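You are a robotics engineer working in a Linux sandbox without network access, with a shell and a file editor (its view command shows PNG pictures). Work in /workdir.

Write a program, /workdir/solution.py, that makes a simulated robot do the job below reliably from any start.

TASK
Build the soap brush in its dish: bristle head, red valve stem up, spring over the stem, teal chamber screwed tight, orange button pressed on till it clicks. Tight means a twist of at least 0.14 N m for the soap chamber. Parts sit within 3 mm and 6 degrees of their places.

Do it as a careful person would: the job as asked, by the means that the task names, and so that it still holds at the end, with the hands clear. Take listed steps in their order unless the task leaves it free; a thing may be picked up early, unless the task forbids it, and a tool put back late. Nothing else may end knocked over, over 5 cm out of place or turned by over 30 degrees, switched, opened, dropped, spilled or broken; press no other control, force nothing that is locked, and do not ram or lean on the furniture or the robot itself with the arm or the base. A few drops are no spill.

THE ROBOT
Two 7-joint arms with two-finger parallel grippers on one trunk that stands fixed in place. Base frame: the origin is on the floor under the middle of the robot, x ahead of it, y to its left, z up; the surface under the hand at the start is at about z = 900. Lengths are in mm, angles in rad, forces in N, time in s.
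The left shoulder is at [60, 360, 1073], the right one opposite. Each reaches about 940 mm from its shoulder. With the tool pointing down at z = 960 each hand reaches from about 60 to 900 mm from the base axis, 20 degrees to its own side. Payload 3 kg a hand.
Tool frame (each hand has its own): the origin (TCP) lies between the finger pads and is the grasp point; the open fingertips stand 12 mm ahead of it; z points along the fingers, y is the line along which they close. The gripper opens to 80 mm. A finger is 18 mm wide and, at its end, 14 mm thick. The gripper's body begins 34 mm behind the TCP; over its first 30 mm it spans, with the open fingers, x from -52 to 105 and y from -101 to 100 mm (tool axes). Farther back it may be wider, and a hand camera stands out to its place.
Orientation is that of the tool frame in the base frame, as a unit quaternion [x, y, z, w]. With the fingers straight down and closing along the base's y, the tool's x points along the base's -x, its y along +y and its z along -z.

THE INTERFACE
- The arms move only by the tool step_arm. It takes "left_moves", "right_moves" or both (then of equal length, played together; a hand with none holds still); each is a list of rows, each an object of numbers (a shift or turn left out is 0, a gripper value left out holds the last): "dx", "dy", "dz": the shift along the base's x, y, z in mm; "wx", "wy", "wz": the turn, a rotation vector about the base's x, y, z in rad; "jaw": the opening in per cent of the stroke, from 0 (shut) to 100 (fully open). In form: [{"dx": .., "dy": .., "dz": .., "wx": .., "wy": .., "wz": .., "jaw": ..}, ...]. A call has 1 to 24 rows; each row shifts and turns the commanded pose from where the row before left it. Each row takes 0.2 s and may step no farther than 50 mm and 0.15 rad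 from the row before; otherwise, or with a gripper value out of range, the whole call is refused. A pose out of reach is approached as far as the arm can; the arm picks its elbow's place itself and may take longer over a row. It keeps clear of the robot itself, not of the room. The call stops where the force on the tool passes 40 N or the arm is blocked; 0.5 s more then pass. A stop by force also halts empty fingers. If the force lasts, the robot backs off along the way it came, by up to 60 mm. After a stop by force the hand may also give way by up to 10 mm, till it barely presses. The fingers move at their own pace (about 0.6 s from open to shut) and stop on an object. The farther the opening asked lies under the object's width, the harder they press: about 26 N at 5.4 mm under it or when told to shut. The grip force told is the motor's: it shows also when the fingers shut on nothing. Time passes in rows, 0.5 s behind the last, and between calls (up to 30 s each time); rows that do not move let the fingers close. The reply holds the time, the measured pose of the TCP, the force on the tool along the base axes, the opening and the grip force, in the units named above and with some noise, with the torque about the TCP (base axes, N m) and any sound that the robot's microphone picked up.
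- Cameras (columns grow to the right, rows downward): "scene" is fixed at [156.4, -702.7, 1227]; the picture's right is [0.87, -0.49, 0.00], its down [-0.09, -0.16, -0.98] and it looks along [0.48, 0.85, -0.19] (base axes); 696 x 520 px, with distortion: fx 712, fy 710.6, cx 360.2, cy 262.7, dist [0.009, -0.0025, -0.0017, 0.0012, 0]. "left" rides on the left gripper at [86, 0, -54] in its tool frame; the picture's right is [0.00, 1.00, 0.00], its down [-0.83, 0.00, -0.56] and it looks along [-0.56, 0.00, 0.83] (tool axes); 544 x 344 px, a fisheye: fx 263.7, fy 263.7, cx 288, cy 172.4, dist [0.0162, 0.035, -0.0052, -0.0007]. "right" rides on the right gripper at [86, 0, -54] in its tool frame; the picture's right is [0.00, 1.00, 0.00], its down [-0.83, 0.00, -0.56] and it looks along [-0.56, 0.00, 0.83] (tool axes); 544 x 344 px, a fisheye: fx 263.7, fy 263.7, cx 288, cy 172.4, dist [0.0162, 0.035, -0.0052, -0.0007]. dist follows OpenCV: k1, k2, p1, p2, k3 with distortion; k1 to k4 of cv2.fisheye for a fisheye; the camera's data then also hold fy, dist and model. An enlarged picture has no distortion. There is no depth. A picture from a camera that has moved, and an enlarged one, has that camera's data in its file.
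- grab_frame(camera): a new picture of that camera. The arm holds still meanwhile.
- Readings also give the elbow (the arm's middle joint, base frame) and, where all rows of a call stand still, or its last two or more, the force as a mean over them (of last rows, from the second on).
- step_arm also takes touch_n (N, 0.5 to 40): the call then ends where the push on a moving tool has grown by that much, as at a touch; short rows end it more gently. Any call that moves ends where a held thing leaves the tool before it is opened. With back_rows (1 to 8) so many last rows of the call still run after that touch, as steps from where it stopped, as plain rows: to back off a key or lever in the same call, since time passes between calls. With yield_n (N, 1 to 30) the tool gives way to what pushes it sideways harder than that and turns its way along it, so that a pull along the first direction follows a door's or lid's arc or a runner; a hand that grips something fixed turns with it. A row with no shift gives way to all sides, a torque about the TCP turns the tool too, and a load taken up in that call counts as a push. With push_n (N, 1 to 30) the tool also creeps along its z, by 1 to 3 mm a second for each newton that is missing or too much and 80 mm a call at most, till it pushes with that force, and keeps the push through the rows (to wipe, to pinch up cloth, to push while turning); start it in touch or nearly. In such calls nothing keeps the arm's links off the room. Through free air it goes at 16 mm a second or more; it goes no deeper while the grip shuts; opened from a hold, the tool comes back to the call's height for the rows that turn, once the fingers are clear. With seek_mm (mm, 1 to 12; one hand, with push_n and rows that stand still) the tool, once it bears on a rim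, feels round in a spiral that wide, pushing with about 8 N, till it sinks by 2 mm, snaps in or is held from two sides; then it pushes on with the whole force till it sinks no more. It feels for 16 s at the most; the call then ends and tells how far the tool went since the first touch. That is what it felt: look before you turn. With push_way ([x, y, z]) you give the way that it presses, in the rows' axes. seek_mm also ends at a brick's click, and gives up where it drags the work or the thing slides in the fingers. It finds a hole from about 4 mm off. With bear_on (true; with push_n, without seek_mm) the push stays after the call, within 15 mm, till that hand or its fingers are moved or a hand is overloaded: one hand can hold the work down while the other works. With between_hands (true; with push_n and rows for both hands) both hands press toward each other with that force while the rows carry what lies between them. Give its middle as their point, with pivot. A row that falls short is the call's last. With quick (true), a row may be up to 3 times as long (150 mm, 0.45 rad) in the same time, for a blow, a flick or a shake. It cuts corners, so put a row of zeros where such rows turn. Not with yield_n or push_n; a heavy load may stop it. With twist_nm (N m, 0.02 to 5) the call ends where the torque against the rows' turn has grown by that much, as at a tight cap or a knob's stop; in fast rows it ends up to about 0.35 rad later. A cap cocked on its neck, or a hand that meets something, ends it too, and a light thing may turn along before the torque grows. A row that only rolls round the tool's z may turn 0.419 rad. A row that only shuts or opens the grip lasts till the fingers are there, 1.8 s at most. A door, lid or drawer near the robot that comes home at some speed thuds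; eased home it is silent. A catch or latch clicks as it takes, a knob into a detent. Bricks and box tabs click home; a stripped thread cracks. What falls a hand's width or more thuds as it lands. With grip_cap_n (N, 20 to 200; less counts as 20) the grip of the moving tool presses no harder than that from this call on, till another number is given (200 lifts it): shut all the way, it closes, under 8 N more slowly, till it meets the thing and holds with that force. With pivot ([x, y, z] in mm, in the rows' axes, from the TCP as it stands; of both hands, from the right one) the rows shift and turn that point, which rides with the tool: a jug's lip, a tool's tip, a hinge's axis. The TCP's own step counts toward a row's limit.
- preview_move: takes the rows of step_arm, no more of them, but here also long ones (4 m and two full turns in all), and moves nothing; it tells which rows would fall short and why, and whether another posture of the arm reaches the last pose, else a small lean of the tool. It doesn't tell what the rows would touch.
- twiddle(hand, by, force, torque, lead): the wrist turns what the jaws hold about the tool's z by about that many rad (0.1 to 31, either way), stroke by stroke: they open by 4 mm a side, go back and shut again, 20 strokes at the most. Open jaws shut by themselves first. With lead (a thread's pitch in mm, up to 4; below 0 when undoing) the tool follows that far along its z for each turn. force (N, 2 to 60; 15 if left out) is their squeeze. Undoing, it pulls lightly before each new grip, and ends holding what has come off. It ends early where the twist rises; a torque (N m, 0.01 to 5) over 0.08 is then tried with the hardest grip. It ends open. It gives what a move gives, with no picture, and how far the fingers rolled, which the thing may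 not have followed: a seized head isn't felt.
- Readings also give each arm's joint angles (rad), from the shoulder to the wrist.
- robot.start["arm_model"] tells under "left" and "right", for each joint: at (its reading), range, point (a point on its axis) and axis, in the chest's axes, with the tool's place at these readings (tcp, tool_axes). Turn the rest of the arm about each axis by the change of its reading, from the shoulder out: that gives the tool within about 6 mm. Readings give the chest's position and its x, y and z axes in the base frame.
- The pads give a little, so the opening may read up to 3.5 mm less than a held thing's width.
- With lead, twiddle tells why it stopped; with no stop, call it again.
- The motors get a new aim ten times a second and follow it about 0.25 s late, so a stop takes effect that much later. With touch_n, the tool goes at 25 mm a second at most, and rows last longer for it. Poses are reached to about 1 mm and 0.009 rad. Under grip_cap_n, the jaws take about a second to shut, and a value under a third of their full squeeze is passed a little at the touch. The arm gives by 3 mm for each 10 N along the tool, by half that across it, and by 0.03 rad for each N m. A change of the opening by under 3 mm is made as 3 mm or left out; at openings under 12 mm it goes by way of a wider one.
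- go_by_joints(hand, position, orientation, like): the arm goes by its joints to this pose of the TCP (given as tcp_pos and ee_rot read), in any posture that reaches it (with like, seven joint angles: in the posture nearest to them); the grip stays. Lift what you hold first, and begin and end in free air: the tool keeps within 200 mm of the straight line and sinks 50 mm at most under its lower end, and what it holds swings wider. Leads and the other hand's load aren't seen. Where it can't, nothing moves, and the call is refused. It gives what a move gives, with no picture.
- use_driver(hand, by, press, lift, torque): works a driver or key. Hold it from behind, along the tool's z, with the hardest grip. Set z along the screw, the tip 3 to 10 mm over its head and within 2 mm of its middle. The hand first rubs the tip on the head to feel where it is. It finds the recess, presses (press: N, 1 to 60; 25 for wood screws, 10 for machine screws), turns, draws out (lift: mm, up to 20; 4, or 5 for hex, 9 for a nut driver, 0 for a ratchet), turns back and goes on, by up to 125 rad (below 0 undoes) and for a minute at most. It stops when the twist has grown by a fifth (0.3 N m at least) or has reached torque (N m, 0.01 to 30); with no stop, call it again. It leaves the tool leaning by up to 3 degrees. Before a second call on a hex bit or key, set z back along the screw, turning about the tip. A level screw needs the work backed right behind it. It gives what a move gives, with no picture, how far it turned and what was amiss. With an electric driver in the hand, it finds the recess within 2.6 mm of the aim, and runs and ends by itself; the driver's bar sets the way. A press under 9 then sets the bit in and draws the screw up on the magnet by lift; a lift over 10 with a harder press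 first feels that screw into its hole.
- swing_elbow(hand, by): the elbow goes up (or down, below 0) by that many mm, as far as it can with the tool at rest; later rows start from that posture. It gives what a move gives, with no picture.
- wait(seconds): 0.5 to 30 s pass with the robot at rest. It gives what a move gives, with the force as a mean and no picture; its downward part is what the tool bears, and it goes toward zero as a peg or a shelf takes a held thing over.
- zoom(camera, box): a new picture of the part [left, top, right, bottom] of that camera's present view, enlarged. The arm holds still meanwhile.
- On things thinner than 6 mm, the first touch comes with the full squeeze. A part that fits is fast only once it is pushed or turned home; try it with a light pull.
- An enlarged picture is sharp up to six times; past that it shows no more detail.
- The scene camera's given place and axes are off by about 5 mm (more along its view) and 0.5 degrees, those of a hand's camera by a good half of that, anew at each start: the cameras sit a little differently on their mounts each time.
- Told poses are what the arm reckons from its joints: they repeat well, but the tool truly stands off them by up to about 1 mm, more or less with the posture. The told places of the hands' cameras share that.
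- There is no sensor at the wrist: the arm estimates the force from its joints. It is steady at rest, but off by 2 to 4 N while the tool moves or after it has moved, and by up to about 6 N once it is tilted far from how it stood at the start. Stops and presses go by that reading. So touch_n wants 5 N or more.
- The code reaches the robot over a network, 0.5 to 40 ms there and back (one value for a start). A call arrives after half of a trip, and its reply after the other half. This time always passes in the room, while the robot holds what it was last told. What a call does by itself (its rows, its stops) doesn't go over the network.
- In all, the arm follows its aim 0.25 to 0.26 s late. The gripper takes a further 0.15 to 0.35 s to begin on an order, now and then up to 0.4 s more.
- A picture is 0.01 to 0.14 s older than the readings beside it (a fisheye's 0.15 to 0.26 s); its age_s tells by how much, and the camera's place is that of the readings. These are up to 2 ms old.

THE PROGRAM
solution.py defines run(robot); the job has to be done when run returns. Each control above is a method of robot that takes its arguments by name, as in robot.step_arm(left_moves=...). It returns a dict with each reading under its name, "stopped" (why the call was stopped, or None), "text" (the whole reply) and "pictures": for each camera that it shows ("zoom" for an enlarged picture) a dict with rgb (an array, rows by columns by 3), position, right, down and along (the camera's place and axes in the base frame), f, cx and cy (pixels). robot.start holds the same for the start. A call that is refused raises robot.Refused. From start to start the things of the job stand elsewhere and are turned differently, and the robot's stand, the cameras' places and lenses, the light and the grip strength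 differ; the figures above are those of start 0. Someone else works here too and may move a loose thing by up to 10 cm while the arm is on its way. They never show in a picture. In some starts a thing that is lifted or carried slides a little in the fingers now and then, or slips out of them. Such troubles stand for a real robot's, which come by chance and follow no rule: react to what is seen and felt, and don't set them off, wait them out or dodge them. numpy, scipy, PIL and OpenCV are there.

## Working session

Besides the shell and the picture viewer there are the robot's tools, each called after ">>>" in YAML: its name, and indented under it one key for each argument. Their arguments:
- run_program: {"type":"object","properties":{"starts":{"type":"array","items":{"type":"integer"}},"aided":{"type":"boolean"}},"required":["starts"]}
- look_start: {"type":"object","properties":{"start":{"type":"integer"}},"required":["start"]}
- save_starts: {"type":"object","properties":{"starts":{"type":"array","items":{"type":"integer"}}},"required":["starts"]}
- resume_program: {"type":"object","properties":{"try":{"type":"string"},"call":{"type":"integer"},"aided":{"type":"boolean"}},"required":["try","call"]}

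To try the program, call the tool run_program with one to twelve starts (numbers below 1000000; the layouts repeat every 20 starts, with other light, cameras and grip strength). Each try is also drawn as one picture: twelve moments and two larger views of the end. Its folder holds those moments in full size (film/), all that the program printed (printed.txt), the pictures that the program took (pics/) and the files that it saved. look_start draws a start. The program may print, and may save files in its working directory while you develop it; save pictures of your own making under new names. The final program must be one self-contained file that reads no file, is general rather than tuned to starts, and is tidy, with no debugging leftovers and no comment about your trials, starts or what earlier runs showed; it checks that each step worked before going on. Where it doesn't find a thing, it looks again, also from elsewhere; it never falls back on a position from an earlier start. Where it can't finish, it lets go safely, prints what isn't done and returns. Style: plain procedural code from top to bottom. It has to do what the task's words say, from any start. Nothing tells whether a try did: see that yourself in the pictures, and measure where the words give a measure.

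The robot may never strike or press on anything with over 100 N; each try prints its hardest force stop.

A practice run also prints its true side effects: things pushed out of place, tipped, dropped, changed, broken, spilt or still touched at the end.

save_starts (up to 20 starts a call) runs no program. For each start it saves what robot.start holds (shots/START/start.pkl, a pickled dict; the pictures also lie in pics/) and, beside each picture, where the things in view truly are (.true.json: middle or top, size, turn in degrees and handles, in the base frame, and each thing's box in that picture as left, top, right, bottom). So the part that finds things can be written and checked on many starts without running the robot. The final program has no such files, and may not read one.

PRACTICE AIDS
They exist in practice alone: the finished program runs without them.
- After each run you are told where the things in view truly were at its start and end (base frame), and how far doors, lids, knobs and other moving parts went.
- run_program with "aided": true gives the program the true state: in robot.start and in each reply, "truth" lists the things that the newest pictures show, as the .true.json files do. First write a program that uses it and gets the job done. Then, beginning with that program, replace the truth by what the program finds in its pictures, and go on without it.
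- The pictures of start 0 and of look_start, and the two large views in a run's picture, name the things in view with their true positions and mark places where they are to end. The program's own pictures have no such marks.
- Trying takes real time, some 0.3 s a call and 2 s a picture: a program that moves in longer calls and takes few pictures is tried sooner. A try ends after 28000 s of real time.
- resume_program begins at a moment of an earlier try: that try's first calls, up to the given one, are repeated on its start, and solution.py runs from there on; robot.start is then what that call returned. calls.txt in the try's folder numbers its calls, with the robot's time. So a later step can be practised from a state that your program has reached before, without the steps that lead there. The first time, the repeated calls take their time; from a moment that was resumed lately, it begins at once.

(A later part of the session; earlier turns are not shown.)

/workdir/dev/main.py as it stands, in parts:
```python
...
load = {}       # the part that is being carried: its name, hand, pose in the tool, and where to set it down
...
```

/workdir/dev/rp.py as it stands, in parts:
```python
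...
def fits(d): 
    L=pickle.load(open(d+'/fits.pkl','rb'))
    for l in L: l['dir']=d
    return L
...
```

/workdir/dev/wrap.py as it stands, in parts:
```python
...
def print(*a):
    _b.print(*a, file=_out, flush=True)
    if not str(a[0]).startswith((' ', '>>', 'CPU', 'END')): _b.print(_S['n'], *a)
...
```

>>> run_program:
  starts: [112,113,114,115,116,117,118,119,120,121,122,123]
  aided: false

```text
start 112: the program ran to its end; ended at 237 s after 157 calls; force stops 0; side effects: none; picture: runs/049_start112/film.png
truly, at the start (base frame, mm): brush dish middle [455.0, -39.0, 908.0], turned 122.0 degrees; bristle head middle [448.0, 156.0, 923.0], turned 49.0 degrees; brush valve middle [407.0, 34.0, 922.0], turned 62.0 degrees; valve spring middle [551.0, -103.0, 912.0], turned 18.0 degrees; soap chamber middle [633.0, -64.0, 926.0], turned -156.0 degrees; push button middle [564.0, 4.0, 912.0], turned 167.0 degrees; knob middle [785.0, 460.0, 1175.0], turned -45.0 degrees; blender lid middle [962.0, 213.0, 1262.0], turned -45.0 degrees; kitchen scale middle [636.0, 255.0, 909.0], turned -42.0 degrees; kitchen scale tare button middle [620.0, 154.0, 919.0], slid to -0.0 (shut 0.0, open 2.0); blender jug middle [979.0, 195.0, 1153.0], turned -45.0 degrees; kitchen roll middle [785.0, 460.0, 1024.0], turned -45.0 degrees; milk jug middle [834.0, 304.0, 950.0], turned -135.0 degrees; blender speed dial middle [896.0, 147.0, 985.0], turned to 0.0 degrees (shut 0.0, open 120.0); dish cloth middle [790.0, 51.0, 904.0], its own corners [[656.0, 51.0, 903.0], [790.0, -82.0, 904.0], [922.0, 54.0, 903.0], [790.0, 182.0, 903.0]], 100% lying open; blender middle [962.0, 213.0, 975.0], turned -45.0 degrees
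truly, at the end (base frame, mm): brush dish middle [455.0, -39.0, 908.0], turned 120.0 degrees; bristle head middle [455.0, -40.0, 928.0], turned -15.0 degrees; brush valve middle [455.0, -39.0, 961.0], turned 11.0 degrees; valve spring middle [456.0, -38.0, 969.0], turned -90.0 degrees; soap chamber middle [455.0, -40.0, 965.0], turned 168.0 degrees; push button middle [455.0, -40.0, 997.0], turned -128.0 degrees; kitchen scale tare button middle [620.0, 154.0, 919.0], slid to -0.0 (shut 0.0, open 2.0); kitchen scale middle [636.0, 255.0, 909.0], turned -42.0 degrees; dish cloth middle [790.0, 51.0, 904.0], its own corners [[656.0, 51.0, 903.0], [790.0, -82.0, 904.0], [922.0, 54.0, 903.0], [790.0, 182.0, 903.0]], 100% lying open
truly, parts that move: kitchen scale tare button slides from 0 (shut) to 2 (open) mm: -0 at the start, -0 to -0 on the way, -0 at the end; blender speed dial turns from 0 (shut) to 120 (open) degrees: 0 at the start, 0 to 0 on the way, 0 at the end; left crockery cupboard door turns from 0 (shut) to 100 (open) degrees: 0 at the start, 0 to 0 on the way, 0 at the end; dial turns from 0 (shut) to 355 (open) degrees: 0 at the start, 0 to 0 on the way, 0 at the end
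156 The brush is built.

start 113: the program ran to its end; ended at 252 s after 163 calls; force stops 0; side effects: none; picture: runs/049_start113/film.png
truly, at the start (base frame, mm): brush dish middle [441.0, 141.0, 908.0], turned 154.0 degrees; bristle head middle [361.0, 218.0, 923.0], turned -177.0 degrees; brush valve middle [535.0, 79.0, 922.0], turned -63.0 degrees; valve spring middle [413.0, -28.0, 912.0], turned -49.0 degrees; soap chamber middle [571.0, -46.0, 926.0], turned -169.0 degrees; push button middle [461.0, -59.0, 912.0], turned 20.0 degrees; kitchen scale tare button middle [584.0, 189.0, 919.0], slid to -0.0 (shut 0.0, open 2.0); kitchen scale middle [601.0, 290.0, 909.0], turned -42.0 degrees; dish cloth middle [755.0, 86.0, 904.0], its own corners [[621.0, 86.0, 903.0], [755.0, -47.0, 904.0], [886.0, 89.0, 903.0], [755.0, 217.0, 903.0]], 100% lying open; mug of coffee middle [902.0, -67.0, 947.0], turned -75.0 degrees; blender speed dial middle [861.0, 182.0, 985.0], turned to 0.0 degrees (shut 0.0, open 120.0)
truly, at the end (base frame, mm): brush dish middle [441.0, 141.0, 908.0], turned 152.0 degrees; bristle head middle [442.0, 141.0, 928.0], turned 52.0 degrees; brush valve middle [443.0, 141.0, 961.0], turned -178.0 degrees; valve spring middle [444.0, 140.0, 969.0], turned -112.0 degrees; soap chamber middle [442.0, 141.0, 965.0], turned 93.0 degrees; push button middle [442.0, 141.0, 997.0], turned -24.0 degrees; kitchen scale tare button middle [584.0, 189.0, 919.0], slid to -0.0 (shut 0.0, open 2.0); kitchen scale middle [601.0, 290.0, 909.0], turned -42.0 degrees; dish cloth middle [755.0, 86.0, 904.0], its own corners [[621.0, 86.0, 903.0], [755.0, -47.0, 904.0], [886.0, 89.0, 903.0], [755.0, 217.0, 903.0]], 100%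 lying open
truly, parts that move: kitchen scale tare button slides from 0 (shut) to 2 (open) mm: -0 at the start, -0 to -0 on the way, -0 at the end; blender speed dial turns from 0 (shut) to 120 (open) degrees: 0 at the start, 0 to 0 on the way, 0 at the end; dial turns from 0 (shut) to 355 (open) degrees: 0 at the start, 0 to 0 on the way, 0 at the end; left crockery cupboard door turns from 0 (shut) to 100 (open) degrees: 0 at the start, 0 to 0 on the way, 0 at the end
28 Trouble: the head is not where it was seen.
162 The brush is built.

start 114: the program ran to its end; ended at 221 s after 137 calls; force stops 0; side effects: none; picture: runs/049_start114/film.png
truly, at the start (base frame, mm): brush dish middle [560.0, -165.0, 908.0], turned -47.0 degrees; bristle head middle [413.0, 92.0, 923.0], turned -18.0 degrees; brush valve middle [462.0, 33.0, 922.0], turned 74.0 degrees; valve spring middle [529.0, -35.0, 912.0], turned 128.0 degrees; soap chamber middle [625.0, -43.0, 926.0], turned -22.0 degrees; push button middle [476.0, -70.0, 912.0], turned 75.0 degrees; kitchen scale tare button middle [584.0, 119.0, 919.0], slid to -0.0 (shut 0.0, open 2.0); kitchen scale middle [601.0, 219.0, 909.0], turned -42.0 degrees; dish cloth middle [755.0, 16.0, 904.0], its own corners [[621.0, 16.0, 903.0], [755.0, -117.0, 904.0], [886.0, 18.0, 903.0], [754.0, 146.0, 903.0]], 100% lying open; knob middle [749.0, 425.0, 1175.0], turned -45.0 degrees; blender speed dial middle [861.0, 112.0, 985.0], turned to 0.0 degrees (shut 0.0, open 120.0); blender jug middle [944.0, 159.0, 1153.0], turned -45.0 degrees; milk jug middle [799.0, 269.0, 950.0], turned -135.0 degrees; kitchen roll middle [749.0, 425.0, 1024.0], turned -45.0 degrees
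truly, at the end (base frame, mm): brush dish middle [561.0, -165.0, 908.0], turned -48.0 degrees; bristle head middle [562.0, -164.0, 928.0], turned -101.0 degrees; brush valve middle [562.0, -164.0, 961.0], turned 13.0 degrees; valve spring middle [562.0, -165.0, 969.0], turned 60.0 degrees; soap chamber middle [562.0, -164.0, 965.0], turned -91.0 degrees; push button middle [562.0, -164.0, 998.0], turned 122.0 degrees; dish cloth middle [755.0, 16.0, 904.0], its own corners [[621.0, 16.0, 903.0], [755.0, -117.0, 904.0], [886.0, 18.0, 903.0], [754.0, 146.0, 903.0]], 100% lying open; kitchen scale tare button middle [584.0, 119.0, 919.0], slid to -0.0 (shut 0.0, open 2.0); knob middle [749.0, 425.0, 1175.0], turned -45.0 degrees; mug of coffee middle [902.0, -138.0, 947.0], turned -75.0 degrees; kitchen roll middle [749.0, 425.0, 1024.0], turned -45.0 degrees; kitchen scale middle [601.0, 219.0, 909.0], turned -42.0 degrees; blender speed dial middle [861.0, 112.0, 985.0], turned to 0.0 degrees (shut 0.0, open 120.0)
truly, parts that move: kitchen scale tare button slides from 0 (shut) to 2 (open) mm: -0 at the start, -0 to -0 on the way, -0 at the end; blender speed dial turns from 0 (shut) to 120 (open) degrees: 0 at the start, 0 to 0 on the way, 0 at the end; dial turns from 0 (shut) to 355 (open) degrees: 0 at the start, 0 to 0 on the way, 0 at the end; left crockery cupboard door turns from 0 (shut) to 100 (open) degrees: 0 at the start, 0 to 0 on the way, 0 at the end
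136 The brush is built.

start 115: the program ran to its end; ended at 229 s after 150 calls; force stops 0; side effects: none; picture: runs/049_start115/film.png
truly, at the start (base frame, mm): brush dish middle [424.0, 89.0, 908.0], turned -41.0 degrees; bristle head middle [381.0, 214.0, 923.0], turned 37.0 degrees; brush valve middle [290.0, 109.0, 922.0], turned -68.0 degrees; valve spring middle [380.0, -16.0, 912.0], turned -7.0 degrees; soap chamber middle [546.0, 44.0, 926.0], turned -107.0 degrees; push button middle [457.0, -9.0, 912.0], turned 63.0 degrees; kitchen scale tare button middle [584.0, 189.0, 919.0], slid to -0.0 (shut 0.0, open 2.0); kitchen scale middle [601.0, 290.0, 909.0], turned -42.0 degrees; knob middle [749.0, 495.0, 1175.0], turned -45.0 degrees; mug of coffee middle [902.0, -67.0, 947.0], turned -75.0 degrees; dish cloth middle [754.0, 87.0, 904.0], its own corners [[621.0, 87.0, 903.0], [755.0, -47.0, 904.0], [886.0, 89.0, 903.0], [754.0, 217.0, 903.0]], 100% lying open; kitchen roll middle [749.0, 495.0, 1024.0], turned -45.0 degrees; milk jug middle [799.0, 340.0, 950.0], turned -135.0 degrees
truly, at the end (base frame, mm): brush dish middle [424.0, 89.0, 908.0], turned -42.0 degrees; bristle head middle [424.0, 88.0, 928.0], turned -18.0 degrees; brush valve middle [423.0, 87.0, 961.0], turned -99.0 degrees; valve spring middle [423.0, 87.0, 969.0], turned -141.0 degrees; soap chamber middle [424.0, 88.0, 965.0], turned -160.0 degrees; push button middle [424.0, 88.0, 997.0], turned 55.0 degrees; kitchen scale tare button middle [584.0, 189.0, 919.0], slid to -0.0 (shut 0.0, open 2.0); kitchen scale middle [601.0, 290.0, 909.0], turned -42.0 degrees; dish cloth middle [754.0, 87.0, 904.0], its own corners [[621.0, 87.0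, 903.0], [755.0, -47.0, 904.0], [886.0, 89.0, 903.0], [754.0, 217.0, 903.0]], 100% lying open
truly, parts that move: kitchen scale tare button slides from 0 (shut) to 2 (open) mm: -0 at the start, -0 to -0 on the way, -0 at the end; blender speed dial turns from 0 (shut) to 120 (open) degrees: 0 at the start, 0 to 0 on the way, 0 at the end; left crockery cupboard door turns from 0 (shut) to 100 (open) degrees: 0 at the start, 0 to 0 on the way, 0 at the end; dial turns from 0 (shut) to 355 (open) degrees: 0 at the start, 0 to 0 on the way, 0 at the end
149 The brush is built.

start 116: the program ran to its end; ended at 250 s after 149 calls; force stops 0; side effects: none; picture: runs/049_start116/film.png
truly, at the start (base frame, mm): brush dish middle [409.0, 26.0, 908.0], turned -45.0 degrees; bristle head middle [471.0, -148.0, 923.0], turned -158.0 degrees; brush valve middle [450.0, 83.0, 922.0], turned -120.0 degrees; valve spring middle [550.0, -72.0, 912.0], turned 83.0 degrees; soap chamber middle [577.0, -10.0, 926.0], turned 70.0 degrees; push button middle [468.0, -39.0, 912.0], turned -80.0 degrees; kitchen scale middle [601.0, 219.0, 909.0], turned -42.0 degrees; kitchen scale tare button middle [584.0, 119.0, 919.0], slid to -0.0 (shut 0.0, open 2.0); kitchen roll middle [749.0, 425.0, 1024.0], turned -45.0 degrees; dish cloth middle [755.0, 16.0, 904.0], its own corners [[621.0, 16.0, 903.0], [755.0, -117.0, 904.0], [886.0, 18.0, 903.0], [754.0, 146.0, 903.0]], 100% lying open
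truly, at the end (base frame, mm): brush dish middle [410.0, 26.0, 908.0], turned -48.0 degrees; bristle head middle [410.0, 26.0, 928.0], turned 126.0 degrees; brush valve middle [409.0, 26.0, 961.0], turned 89.0 degrees; valve spring middle [409.0, 27.0, 969.0], turned 57.0 degrees; soap chamber middle [410.0, 26.0, 965.0], turned -36.0 degrees; push button middle [410.0, 26.0, 997.0], turned 101.0 degrees; kitchen scale tare button middle [584.0, 119.0, 919.0], slid to -0.0 (shut 0.0, open 2.0); kitchen scale middle [601.0, 219.0, 909.0], turned -42.0 degrees; dish cloth middle [755.0, 16.0, 904.0], its own corners [[621.0, 16.0, 903.0], [755.0, -117.0, 904.0], [886.0, 18.0, 903.0], [754.0, 146.0, 903.0]], 100% lying open
truly, parts that move: kitchen scale tare button slides from 0 (shut) to 2 (open) mm: -0 at the start, -0 to -0 on the way, -0 at the end; blender speed dial turns from 0 (shut) to 120 (open) degrees: 0 at the start, 0 to 0 on the way, 0 at the end; dial turns from 0 (shut) to 355 (open) degrees: 0 at the start, 0 to 0 on the way, 0 at the end; left crockery cupboard door turns from 0 (shut) to 100 (open) degrees: 0 at the start, 0 to 0 on the way, 0 at the end
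148 The brush is built.

start 117: the program ran to its end; ended at 230 s after 150 calls; force stops 0; side effects: none; picture: runs/049_start117/film.png
truly, at the start (base frame, mm): brush dish middle [436.0, 16.0, 908.0], turned -51.0 degrees; bristle head middle [384.0, 112.0, 923.0], turned -40.0 degrees; brush valve middle [347.0, 64.0, 922.0], turned -91.0 degrees; valve spring middle [607.0, -97.0, 912.0], turned 150.0 degrees; soap chamber middle [547.0, -23.0, 926.0], turned -84.0 degrees; push button middle [517.0, 122.0, 912.0], turned -163.0 degrees; kitchen scale tare button middle [620.0, 154.0, 919.0], slid to -0.0 (shut 0.0, open 2.0); kitchen scale middle [636.0, 255.0, 909.0], turned -42.0 degrees; knob middle [785.0, 460.0, 1175.0], turned -45.0 degrees; kitchen roll middle [785.0, 460.0, 1024.0], turned -45.0 degrees; milk jug middle [834.0, 304.0, 950.0], turned -135.0 degrees; dish cloth middle [790.0, 51.0, 904.0], its own corners [[656.0, 51.0, 903.0], [790.0, -82.0, 904.0], [922.0, 53.0, 903.0], [790.0, 181.0, 903.0]], 100% lying open; kitchen roll stand middle [785.0, 460.0, 1037.0], turned -45.0 degrees; blender speed dial middle [896.0, 147.0, 985.0], turned to 0.0 degrees (shut 0.0, open 120.0)
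truly, at the end (base frame, mm): brush dish middle [436.0, 15.0, 908.0], turned -53.0 degrees; bristle head middle [436.0, 15.0, 928.0], turned -52.0 degrees; brush valve middle [436.0, 15.0, 961.0], turned -139.0 degrees; valve spring middle [436.0, 15.0, 969.0], turned 111.0 degrees; soap chamber middle [436.0, 15.0, 965.0], turned 153.0 degrees; push button middle [436.0, 15.0, 997.0], turned -119.0 degrees; kitchen scale tare button middle [620.0, 154.0, 919.0], slid to -0.0 (shut 0.0, open 2.0); kitchen scale middle [636.0, 255.0, 909.0], turned -42.0 degrees; dish cloth middle [790.0, 51.0, 904.0], its own corners [[656.0, 51.0, 903.0], [790.0, -82.0, 904.0], [922.0, 53.0, 903.0], [790.0, 181.0, 903.0]], 100% lying open
truly, parts that move: kitchen scale tare button slides from 0 (shut) to 2 (open) mm: -0 at the start, -0 to -0 on the way, -0 at the end; blender speed dial turns from 0 (shut) to 120 (open) degrees: 0 at the start, 0 to 0 on the way, 0 at the end; dial turns from 0 (shut) to 355 (open) degrees: 0 at the start, 0 to 0 on the way, 0 at the end
149 The brush is built.

start 118: the program ran to its end; ended at 322 s after 178 calls; force stops 0; side effects: none; picture: runs/049_start118/film.png
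truly, at the start (base frame, mm): brush dish middle [694.0, 104.0, 908.0], turned -109.0 degrees; bristle head middle [795.0, 221.0, 923.0], turned 129.0 degrees; brush valve middle [608.0, -2.0, 922.0], turned 123.0 degrees; valve spring middle [817.0, -25.0, 912.0], turned 108.0 degrees; soap chamber middle [765.0, -101.0, 926.0], turned 58.0 degrees; push button middle [671.0, -2.0, 912.0], turned 86.0 degrees
truly, at the end (base frame, mm): brush dish middle [694.0, 104.0, 908.0], turned -111.0 degrees; bristle head middle [695.0, 104.0, 928.0], turned 72.0 degrees; brush valve middle [694.0, 104.0, 961.0], turned 89.0 degrees; valve spring middle [695.0, 104.0, 969.0], turned -106.0 degrees; soap chamber middle [695.0, 104.0, 965.0], turned 5.0 degrees; push button middle [695.0, 104.0, 997.0], turned 19.0 degrees; kitchen scale tare button middle [897.0, 70.0, 919.0], slid to -0.0 (shut 0.0, open 2.0); kitchen scale middle [980.0, 130.0, 909.0], turned -87.0 degrees; dish cloth middle [945.0, -123.0, 904.0], its own corners [[850.0, -28.0, 903.0], [851.0, -217.0, 904.0], [1039.0, -214.0, 903.0], [1037.0, -31.0, 903.0]], 100% lying open
truly, parts that move: kitchen scale tare button slides from 0 (shut) to 2 (open) mm: -0 at the start, -0 to -0 on the way, -0 at the end; blender speed dial turns from 0 (shut) to 120 (open) degrees: 0 at the start, 0 to 0 on the way, 0 at the end; left crockery cupboard door turns from 0 (shut) to 100 (open) degrees: 0 at the start, 0 to 0 on the way, 0 at the end; dial turns from 0 (shut) to 355 (open) degrees: 0 at the start, 0 to 0 on the way, 0 at the end
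57 Trouble: the fingers did not close on the spring.
177 The brush is built.

start 119: the program ran to its end; ended at 328 s after 217 calls; force stops 0; side effects: none; picture: runs/049_start119/film.png
truly, at the start (base frame, mm): brush dish middle [471.0, 9.0, 908.0], turned 141.0 degrees; bristle head middle [331.0, 78.0, 923.0], turned -165.0 degrees; brush valve middle [387.0, 161.0, 922.0], turned 83.0 degrees; valve spring middle [573.0, 71.0, 912.0], turned 120.0 degrees; soap chamber middle [596.0, -16.0, 926.0], turned -9.0 degrees; push button middle [525.0, -82.0, 912.0], turned -110.0 degrees; knob middle [749.0, 495.0, 1175.0], turned -45.0 degrees; kitchen scale tare button middle [584.0, 189.0, 919.0], slid to -0.0 (shut 0.0, open 2.0); kitchen scale middle [601.0, 290.0, 909.0], turned -42.0 degrees; kitchen roll middle [749.0, 495.0, 1024.0], turned -45.0 degrees; blender jug middle [944.0, 230.0, 1153.0], turned -45.0 degrees; blender speed dial middle [861.0, 182.0, 985.0], turned to 0.0 degrees (shut 0.0, open 120.0); milk jug middle [799.0, 340.0, 950.0], turned -135.0 degrees; mug of coffee middle [902.0, -67.0, 947.0], turned -75.0 degrees; dish cloth middle [754.0, 87.0, 904.0], its own corners [[621.0, 87.0, 903.0], [755.0, -47.0, 904.0], [886.0, 89.0, 903.0], [754.0, 217.0, 903.0]], 100% lying open; blender middle [926.0, 248.0, 975.0], turned -45.0 degrees
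truly, at the end (base frame, mm): brush dish middle [472.0, 9.0, 908.0], turned 139.0 degrees; bristle head middle [471.0, 9.0, 928.0], turned 148.0 degrees; brush valve middle [471.0, 9.0, 961.0], turned 26.0 degrees; valve spring middle [472.0, 9.0, 969.0], turned 66.0 degrees; soap chamber middle [471.0, 9.0, 965.0], turned -20.0 degrees; push button middle [471.0, 9.0, 997.0], turned -174.0 degrees; kitchen scale tare button middle [584.0, 189.0, 919.0], slid to -0.0 (shut 0.0, open 2.0); knob middle [749.0, 495.0, 1175.0], turned -45.0 degrees; dish cloth middle [754.0, 87.0, 904.0], its own corners [[621.0, 87.0, 903.0], [755.0, -47.0, 904.0], [886.0, 89.0, 903.0], [754.0, 217.0, 903.0]], 100% lying open; kitchen scale middle [601.0, 290.0, 909.0], turned -42.0 degrees; kitchen roll middle [749.0, 495.0, 1024.0], turned -45.0 degrees
truly, parts that move: kitchen scale tare button slides from 0 (shut) to 2 (open) mm: -0 at the start, -0 to -0 on the way, -0 at the end; blender speed dial turns from 0 (shut) to 120 (open) degrees: 0 at the start, 0 to 0 on the way, 0 at the end; dial turns from 0 (shut) to 355 (open) degrees: 0 at the start, 0 to 0 on the way, 0 at the end
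44 Trouble: the head slipped out of the fingers.
216 The brush is built.

start 120: the program ran to its end; ended at 263 s after 167 calls; force stops 0; side effects: none; picture: runs/049_start120/film.png
truly, at the start (base frame, mm): brush dish middle [576.0, -16.0, 908.0], turned -64.0 degrees; bristle head middle [632.0, 106.0, 923.0], turned 133.0 degrees; brush valve middle [748.0, 152.0, 922.0], turned 114.0 degrees; valve spring middle [586.0, -98.0, 912.0], turned -167.0 degrees; soap chamber middle [645.0, -176.0, 926.0], turned -9.0 degrees; push button middle [690.0, -31.0, 912.0], turned 59.0 degrees; kitchen scale tare button middle [797.0, -30.0, 919.0], slid to -0.0 (shut 0.0, open 2.0); kitchen scale middle [880.0, 30.0, 909.0], turned -87.0 degrees; dish cloth middle [845.0, -223.0, 904.0], its own corners [[750.0, -128.0, 903.0], [751.0, -317.0, 904.0], [939.0, -314.0, 903.0], [937.0, -131.0, 903.0]], 100% lying open
truly, at the end (base frame, mm): brush dish middle [576.0, -16.0, 908.0], turned -66.0 degrees; bristle head middle [578.0, -17.0, 928.0], turned 81.0 degrees; brush valve middle [578.0, -17.0, 961.0], turned 56.0 degrees; valve spring middle [577.0, -17.0, 969.0], turned 133.0 degrees; soap chamber middle [578.0, -17.0, 965.0], turned -69.0 degrees; push button middle [577.0, -17.0, 998.0], turned 50.0 degrees; kitchen scale tare button middle [797.0, -30.0, 919.0], slid to -0.0 (shut 0.0, open 2.0); kitchen scale middle [880.0, 30.0, 909.0], turned -87.0 degrees; dish cloth middle [845.0, -223.0, 904.0], its own corners [[750.0, -128.0, 903.0], [751.0, -317.0, 904.0], [939.0, -314.0, 903.0], [937.0, -131.0, 903.0]], 100% lying open
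truly, parts that move: kitchen scale tare button slides from 0 (shut) to 2 (open) mm: -0 at the start, -0 to -0 on the way, -0 at the end; blender speed dial turns from 0 (shut) to 120 (open) degrees: 0 at the start, 0 to 0 on the way, 0 at the end; left crockery cupboard door turns from 0 (shut) to 100 (open) degrees: 0 at the start, 0 to 0 on the way, 0 at the end; dial turns from 0 (shut) to 355 (open) degrees: 0 at the start, 0 to 0 on the way, 0 at the end
166 The brush is built.

start 121: the program ran to its end; ended at 302 s after 182 calls; force stops 0; side effects: none; picture: runs/049_start121/film.png
truly, at the start (base frame, mm): brush dish middle [434.0, 65.0, 908.0], turned 136.0 degrees; bristle head middle [352.0, 139.0, 923.0], turned -10.0 degrees; brush valve middle [528.0, 94.0, 922.0], turned -121.0 degrees; valve spring middle [609.0, 5.0, 912.0], turned -18.0 degrees; soap chamber middle [539.0, -137.0, 926.0], turned -112.0 degrees; push button middle [510.0, -23.0, 912.0], turned 55.0 degrees; kitchen scale middle [601.0, 219.0, 909.0], turned -42.0 degrees; kitchen roll middle [749.0, 425.0, 1024.0], turned -45.0 degrees; kitchen scale tare button middle [584.0, 119.0, 919.0], slid to -0.0 (shut 0.0, open 2.0); kitchen roll stand middle [749.0, 425.0, 1037.0], turned -45.0 degrees; milk jug middle [799.0, 269.0, 950.0], turned -135.0 degrees
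truly, at the end (base frame, mm): brush dish middle [434.0, 64.0, 908.0], turned 134.0 degrees; bristle head middle [435.0, 64.0, 928.0], turned -50.0 degrees; brush valve middle [435.0, 65.0, 961.0], turned -174.0 degrees; valve spring middle [435.0, 64.0, 969.0], turned -113.0 degrees; soap chamber middle [435.0, 64.0, 965.0], turned 2.0 degrees; push button middle [435.0, 64.0, 997.0], turned 102.0 degrees; kitchen scale tare button middle [584.0, 119.0, 919.0], slid to -0.0 (shut 0.0, open 2.0); kitchen scale middle [601.0, 219.0, 909.0], turned -42.0 degrees; dish cloth middle [755.0, 16.0, 904.0], its own corners [[621.0, 16.0, 903.0], [755.0, -117.0, 904.0], [886.0, 18.0, 903.0], [754.0, 146.0, 903.0]], 100% lying open
truly, parts that move: kitchen scale tare button slides from 0 (shut) to 2 (open) mm: -0 at the start, -0 to -0 on the way, -0 at the end; blender speed dial turns from 0 (shut) to 120 (open) degrees: 0 at the start, 0 to 0 on the way, 0 at the end; dial turns from 0 (shut) to 355 (open) degrees: 0 at the start, 0 to 0 on the way, 0 at the end; left crockery cupboard door turns from 0 (shut) to 100 (open) degrees: 0 at the start, 0 to 0 on the way, 0 at the end
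85 Trouble: the chamber slipped out of the fingers.
181 The brush is built.

start 122: the program ran to its end; ended at 247 s after 147 calls; force stops 0; side effects: none; picture: runs/049_start122/film.png
truly, at the start (base frame, mm): brush dish middle [692.0, 137.0, 908.0], turned -71.0 degrees; bristle head middle [704.0, 0.0, 923.0], turned -30.0 degrees; brush valve middle [597.0, 73.0, 922.0], turned -56.0 degrees; valve spring middle [631.0, 19.0, 912.0], turned -157.0 degrees; soap chamber middle [683.0, -107.0, 926.0], turned -115.0 degrees; push button middle [808.0, -56.0, 912.0], turned -1.0 degrees
truly, at the end (base frame, mm): brush dish middle [693.0, 137.0, 908.0], turned -73.0 degrees; bristle head middle [693.0, 137.0, 928.0], turned -69.0 degrees; brush valve middle [693.0, 137.0, 961.0], turned -97.0 degrees; valve spring middle [693.0, 136.0, 969.0], turned -135.0 degrees; soap chamber middle [693.0, 137.0, 965.0], turned 144.0 degrees; push button middle [693.0, 137.0, 997.0], turned 15.0 degrees; kitchen scale tare button middle [897.0, 70.0, 919.0], slid to -0.0 (shut 0.0, open 2.0); kitchen scale middle [980.0, 130.0, 909.0], turned -87.0 degrees; dish cloth middle [945.0, -123.0, 904.0], its own corners [[850.0, -28.0, 903.0], [851.0, -217.0, 904.0], [1039.0, -214.0, 903.0], [1037.0, -31.0, 903.0]], 100% lying open
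truly, parts that move: kitchen scale tare button slides from 0 (shut) to 2 (open) mm: -0 at the start, -0 to -0 on the way, -0 at the end; blender speed dial turns from 0 (shut) to 120 (open) degrees: 0 at the start, 0 to 0 on the way, 0 at the end; left crockery cupboard door turns from 0 (shut) to 100 (open) degrees: 0 at the start, 0 to 0 on the way, 0 at the end; dial turns from 0 (shut) to 355 (open) degrees: 0 at the start, 0 to 0 on the way, 0 at the end
146 The brush is built.

start 123: the program ran to its end; ended at 225 s after 146 calls; force stops 0; side effects: none; picture: runs/049_start123/film.png
truly, at the start (base frame, mm): brush dish middle [448.0, 20.0, 908.0], turned -54.0 degrees; bristle head middle [614.0, -89.0, 923.0], turned -88.0 degrees; brush valve middle [493.0, 191.0, 922.0], turned -67.0 degrees; valve spring middle [575.0, -18.0, 912.0], turned 74.0 degrees; soap chamber middle [515.0, -62.0, 926.0], turned 52.0 degrees; push button middle [542.0, 126.0, 912.0], turned 45.0 degrees; kitchen scale tare button middle [620.0, 154.0, 919.0], slid to -0.0 (shut 0.0, open 2.0); kitchen scale middle [636.0, 255.0, 909.0], turned -42.0 degrees; kitchen roll middle [785.0, 460.0, 1024.0], turned -45.0 degrees
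truly, at the end (base frame, mm): brush dish middle [448.0, 19.0, 908.0], turned -56.0 degrees; bristle head middle [449.0, 20.0, 928.0], turned -138.0 degrees; brush valve middle [448.0, 20.0, 961.0], turned -135.0 degrees; valve spring middle [448.0, 20.0, 969.0], turned -9.0 degrees; soap chamber middle [449.0, 20.0, 965.0], turned -18.0 degrees; push button middle [449.0, 19.0, 998.0], turned 14.0 degrees; kitchen scale tare button middle [620.0, 154.0, 919.0], slid to -0.0 (shut 0.0, open 2.0); kitchen scale middle [636.0, 255.0, 909.0], turned -42.0 degrees; dish cloth middle [790.0, 51.0, 904.0], its own corners [[656.0, 51.0, 903.0], [790.0, -82.0, 904.0], [922.0, 54.0, 903.0], [790.0, 182.0, 903.0]], 100% lying open
truly, parts that move: kitchen scale tare button slides from 0 (shut) to 2 (open) mm: -0 at the start, -0 to -0 on the way, -0 at the end; blender speed dial turns from 0 (shut) to 120 (open) degrees: 0 at the start, 0 to 0 on the way, 0 at the end; dial turns from 0 (shut) to 355 (open) degrees: 0 at the start, 0 to 0 on the way, 0 at the end; left crockery cupboard door turns from 0 (shut) to 100 (open) degrees: 0 at the start, 0 to 0 on the way, 0 at the end
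145 The brush is built.
```

```bash
cd /workdir; grep -E "fit_|>>" runs/049_start113/log.txt | cut -c1-170 | sed -n '18,200p'; python3 - <<'E'
import pickle,glob,numpy as np,re
rows=[]
for d in sorted(glob.glob('/workdir/runs/04[0-8]_start*')):
    try: L=pickle.load(open(d+'/fits.pkl','rb'))
    except Exception: continue
    if not L or not L[-1]['truth']: continue
    def rel(e):
        T=e['truth']
        try:
            h=np.array(T['bristle head']['centre'][:2]); return (np.array(T['brush valve']['centre'][:2])-h, np.array(T['valve spring']['centre'][:2])-h, h-np.array(T['brush dish']['centre'][:2]), T['valve spring']['tilt'])
        except KeyError: return None
    a=[e for e in L if e['name']=='spring' and e['f']=='fit_askew']
    b=[e for e in L if e['name']=='button' and e['f']=='fit_held']
    if not a or not b: continue
    r=[rel(a[-1]),rel(b[-1]),rel(L[-1])]
    if any(x is None for x in r): continue
    rows.append([np.hypot(*x[1]) for x in r]+[np.hypot(*r[2][0]),np.hypot(*r[2][2]),np.hypot(*(r[2][1]+r[2][2]))])
R=np.array(rows); print(len(R)); print('cols: spring-head installed, before button, end; valve-head end; head-dish end; spring-dish end')
print('rms',np.sqrt((R**2).mean(0)).round(2)); print('max',R.max(0).round(2)); print(np.sort(R[:,5])[-12:].round(1))
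E
```

```text
   51   fit_resting valve q1.04 [535.6 79.4 900.0 t0.0] true ?  0.0s
>> put valve
   57   fit_held valve q0.56 [441.4 140.5 973.3 t0.1] true ? held [ 0.  -0.3 34.8] guess [ 0.  -0.  34.9] 0.3s
   57   fit_near head q0.76 [441.2 140.7 905.0 t0.0] true ?  0.1s
   62   fit_askew valve q0.89 [441.8 140.7 939.0 t0.0] true ?  0.0s
>> pick spring
   65   fit_resting spring q1.15 [413.4 -27.7 900.0 t0.0] true ?  0.1s
   67   fit_resting spring q1.14 [413.6 -27.7 900.0 t0.0] true ?  0.1s
>> put spring
   73   fit_held spring q0.81 [441.3 140.3 1004.8 t0.1] true ? held [-0.2 -0.1 20.3] guess [-0.2  0.  20.4] 0.0s
   73   fit_near valve q0.81 [441.8 140.5 939.0 t0.0] true ?  0.0s
   78   fit_askew spring q0.90 [442.1 139.5 957.0 t0.0] true ?  0.1s
>> pick chamber
   81   fit_resting chamber q0.92 [571.2 -45.6 900.0 t0.0] true ?  0.0s
>> put chamber
   87   fit_held chamber q0.69 [441.0 141.4 1003.8 t0.1] true ? held [-0.  -0.4 29.2] guess [-0.  0. 29.] 0.1s
   87   fit_near head q0.65 [441.3 141.7 905.0 t0.0] true ?  0.1s
   93   fit_askew chamber q0.93 [442.0 141.5 945.0 t0.0] true ?  0.1s
>> screw
   94   fit_resting chamber q0.95 [442.0 141.7 945.3 t0.0] true ?  0.2s
  124   fit_resting chamber q0.92 [442.6 142.0 939.2 t0.0] true ?  0.2s
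>> centre
  125   fit_resting dish q1.02 [441.2 141.1 900.0 t0.0] true ?  0.1s
  126   fit_resting chamber q0.89 [442.7 142.0 939.2 t0.0] true ?  0.1s
  137   fit_resting dish q0.99 [441.5 140.8 900.0 t0.0] true ?  0.1s
  138   fit_resting chamber q0.90 [442.0 141.2 939.2 t0.0] true ?  0.1s
>> pick button
  142   fit_resting button q1.15 [461.3 -59.0 900.0 t0.0] true ?  0.0s
>> put button
  148   fit_held button q0.69 [441.9 141.2 1013.4 t1.5] true ? held [ 0.1 -0.6 17.5] guess [-0.2  0.  18.1] 0.4s
  148   fit_near chamber q0.77 [441.9 141.0 939.2 t0.0] true ?  0.1s
  153   fit_askew button q0.88 [442.9 140.8 986.0 t0.0] true ?  0.0s
>> press
  154   fit_resting button q1.07 [442.5 141.1 986.6 t0.0] true ?  0.1s
>> centre
  160   fit_resting dish q0.99 [441.6 140.9 900.0 t0.0] true ?  0.1s
  161   fit_resting chamber q0.88 [442.4 141.1 939.2 t0.0] true ?  0.1s
  162   fit_askew button q0.86 [442.6 141.0 985.2 t0.0] true ?  0.1s
>> free_hands
46
cols: spring-head installed, before button, end; valve-head end; head-dish end; spring-dish end
rms [ 1.1   1.06  9.03  7.09  7.43 16.36]
max [  2.24   2.24  60.84  47.85  49.93 110.54]
[  2.    2.    2.    2.    2.    2.2   2.2   2.2   2.2   2.2   3.  110.5]
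```

```bash
cd /workdir && sed -n '/>> pick spring/,/>> put spring/p' runs/049_start118/log.txt | cut -c1-170 | head -50
```

```text
>> pick spring
   45 t69 l n14  [ 380.2  439.8 1218.8] yaw-0 lean0.2 o28.1 F[0.1 1.5 0.5] Tz0.04  
   46 t75 r n24  [ 681.4   95.2 1011.1] yaw-4 lean0.3 o79.9 F[-1.1 -2.  -3.4] Tz-0.1  
   47   fit_resting dish q1.08 [692.6 105.8 901.4 t0.0] true ?  0.2s
   48 t78 r n13  [ 680.2   97.  1011.1] yaw76 lean0.2 o79.9 F[-1.5 -0.8 -4.1] Tz0.02  
   49   fit_resting dish q1.15 [692.4 103.0 900.8 t0.0] true ?  0.2s
   50 t81 r n12  [ 680.9   93.8 1011.4] yaw151 lean0.2 o79.9 F[-1.  -1.9 -3. ] Tz-0.04  
   51   fit_resting dish q1.20 [695.1 102.6 900.9 t0.0] true ?  0.3s
   52 t86 r n20  [ 822.3  -28.3 1011.6] yaw9 lean17.3 o79.9 F[-1.1 -0.5 -0.6] Tz0.11  
   53 t88 r n1  [ 822.3  -28.2 1011.4] yaw9 lean17.3 o23.9 F[-1.2 -0.5 -0.7] Tz0.12  
   54   fit_resting spring q0.95 [817.0 -24.6 900.0 t0.0] true ?  0.1s
   55 t89 r n3  [ 817.1  -25.3 1011.3] yaw9 lean17.3 o23.9 F[-1.5 -0.4 -1.8] Tz0.03  
   56 t93 r n19 {'touch_n': 6} [817.  -25.4 921.7] yaw9 lean17.3 o23.9 F[-0.1  0.5 -3.4] Tz0.09  
   57 t94 r n1  [816.9 -25.3 921.6] yaw9 lean17.1 o0.0 F[-0.6 -0.5 -2.5] Tz0.03  
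Trouble: the fingers did not close on the spring.
>> free_hands
   58 t96 r n1  [816.9 -25.4 921.6] yaw9 lean17.3 o14.0 F[-0.6  1.  -1.9] Tz-0.11  
   59 t97 r n5  [ 816.5  -24.6 1011.8] yaw9 lean17.3 o14.0 F[-1.2  1.7 -2.6] Tz-0.2  
>> review
   60 t101 r n17  [ 380.4 -440.1 1220. ] yaw-0 lean0.4 o14.0 F[-1.2 -0.1 -2.4] Tz-0.04  
   61 t105 l n19  [ 694.8  105.3 1011.6] yaw-22 lean0.3 o28.1 F[ 1.1 -1.4 -1.1] Tz-0.08  
   62   fit_resting dish q1.07 [694.8 103.7 900.0 t0.0] true ?  0.1s
   63   fit_askew head q0.80 [695.0 103.3 905.0 t0.0] true ?  3.1s
   64 t112 l n13  [ 694.5  103.9 1011.4] yaw-102 lean0.3 o28.1 F[ 2.3  0.2 -1.1] Tz0.0  
   65   fit_askew head q0.82 [695.1 103.2 905.0 t0.0] true ?  0.1s
   66   fit_askew valve q1.02 [695.3 102.6 939.0 t0.0] true ?  0.0s
>> search
   67 t113 r n1  [ 380.5 -440.  1220.1] yaw-0 lean0.4 o79.9 F[-0.4  1.1 -1.8] Tz-0.19  
   68 t117 l n15  [ 379.9  440.2 1220.8] yaw0 lean0.3 o28.1 F[ 2.1 -0.9 -1.7] Tz-0.03  
   69 t121 r n19  [ 716.7  -70.1 1140.1] yaw24 lean0.1 o79.9 F[-2.  -1.4 -0.3] Tz0.15  
   70   spot spring q1.18 [781.7 38.4 900.0 t0.0] true ?  5.7s
>> pick spring
   71 t131 r n14  [ 380.6 -440.8 1220.4] yaw0 lean0.3 o79.9 F[ 0.1 -0.4 -4.4] Tz0.07  
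   72 t136 l n23  [ 781.4   39.5 1011.2] yaw6 lean6.0 o28.1 F[ 0.4  1.2 -1. ] Tz0.12  
   73 t137 l n1  [ 781.4   39.6 1011.1] yaw6 lean6.0 o24.2 F[ 0.9  1.6 -0.6] Tz0.1  
   74   fit_resting spring q0.96 [781.9 37.4 900.0 t0.0] true ?  0.1s
   75 t143 l n24  [ 781.2   37.2 1011.3] yaw-181 lean4.4 o24.2 F[-0.9  0.9  0.9] Tz-0.07  
   76 t144 l n5  [ 781.2   36.7 1011.6] yaw-204 lean5.8 o24.2 F[ 0.3 -0.5 -0.6] Tz-0.02  
   77   fit_resting spring q1.14 [781.9 36.8 900.0 t0.0] true ?  0.1s
   78 t146 l n3  [ 781.7   36.1 1010.1] yaw-204 lean5.8 o24.2 F[ 0.8 -0.6 -0.6] Tz-0.03  
   79 t150 l n18 {'touch_n': 6} [781.7  36.4 922.3] yaw-204 lean5.8 o24.2 F[-0.1  0.5  0.5] Tz0.07  
   80 t151 l n1  [781.7  36.4 922.3] yaw-204 lean5.8 o13.9 F[-0.1  0.   1.1] Tz0.07  
>> put spring
```

```bash
cd /workdir && python3 - <<'E'
import pickle,glob,numpy as np,re
np.set_printoptions(precision=1,suppress=True)
out=[]
for d in sorted(glob.glob('/workdir/runs/04[0-8]_start*')):
    try: L=pickle.load(open(d+'/fits.pkl','rb'))
    except Exception: continue
    if not L or not L[-1]['truth']: continue
    a=[e for e in L if e['name']=='spring' and e['f']=='fit_askew']
    if not a: continue
    a=a[-1]; T0=a['truth']; T1=L[-1]['truth']
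    if 'head' not in a['places']: continue
    m=(a['pose']-a['places']['head'])[:2,3]
    mv=(a['pose']-a['places']['valve'])[:2,3]
    rel=lambda T: np.array(T['valve spring']['centre'][:2])-np.array(T['bristle head']['centre'][:2])
    dy=(T1['bristle head']['yaw']-T0['bristle head']['yaw']+180)%360-180
    if np.hypot(*rel(T1))>5: continue
    out.append([*m,*rel(T0),*rel(T1),dy,*mv])
    if np.hypot(*m)>1.2 or np.hypot(*rel(T1))>1.5: print(d[-11:],'meas',m,'sv',mv,'true0',rel(T0),'end',rel(T1),'head turned',dy)
O=np.array(out)
print(len(O),'meas rms',np.sqrt((O[:,:2]**2).sum(1).mean()),'meas-true0',np.sqrt(((O[:,:2]-O[:,2:4])**2).sum(1).mean()),'meas-end',np.sqrt(((O[:,:2]-O[:,4:6])**2).sum(1).mean()),'end',np.sqrt((O[:,4:6]**2).sum(1).mean()))
print('head turn',np.sort(O[:,6]))
E
```

```text
041_start53 meas [1.2 0.6] sv [0.9 0.9] true0 [1. 0.] end [ 1. -1.] head turned -41.0
041_start54 meas [ 1.6 -0.9] sv [ 0.9 -0.4] true0 [ 2. -1.] end [ 0. -1.] head turned -41.0
041_start57 meas [ 0.9 -1.3] sv [ 1.  -1.2] true0 [1. 0.] end [ 0. -1.] head turned -39.0
041_start58 meas [0.3 1.3] sv [ 0.7 -0. ] true0 [0. 0.] end [0. 0.] head turned -46.0
042_start60 meas [ 1.3 -0.4] sv [ 0.7 -0.8] true0 [ 1. -1.] end [ 0. -1.] head turned -43.0
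042_start63 meas [ 0.3 -1.3] sv [-0.2 -0.9] true0 [ 0. -1.] end [-1.  0.] head turned -45.0
042_start66 meas [ 0.7 -1.7] sv [ 0.4 -0.9] true0 [ 0. -2.] end [-1. -1.] head turned -48.0
042_start67 meas [-0.9 -1.3] sv [-0.3 -0.5] true0 [ 0. -1.] end [-1.  0.] head turned -45.0
042_start69 meas [ 1.5 -0. ] sv [0.6 0.1] true0 [2. 0.] end [ 0. -1.] head turned -48.0
/043_start3 meas [-1.1  0.7] sv [-0.7  0.9] true0 [-1.  1.] end [0. 1.] head turned -44.0
045_start10 meas [ 1.6 -2.4] sv [ 1.2 -1.2] true0 [ 1. -2.] end [ 0. -1.] head turned -41.0
046_start72 meas [0.8 1.4] sv [1.  0.8] true0 [1. 2.] end [1. 1.] head turned -39.0
046_start76 meas [-0.9  0.9] sv [-0.2  0. ] true0 [0. 1.] end [0. 1.] head turned -40.0
45 meas rms 1.0809613783666765 meas-true0 0.7156564427275902 meas-end 1.2056170656571277 end 1.0110500592068734
head turn [-113. -113.  -90.  -79.  -76.  -65.  -58.  -53.  -49.  -49.  -48.  -48.
  -47.  -46.  -45.  -45.  -44.  -43.  -43.  -42.  -42.  -42.  -42.  -41.
  -41.  -41.  -41.  -41.  -41.  -41.  -41.  -41.  -41.  -41.  -41.  -41.
  -40.  -40.  -40.  -40.  -39.  -39.  -39.  -39.  -37.]
```

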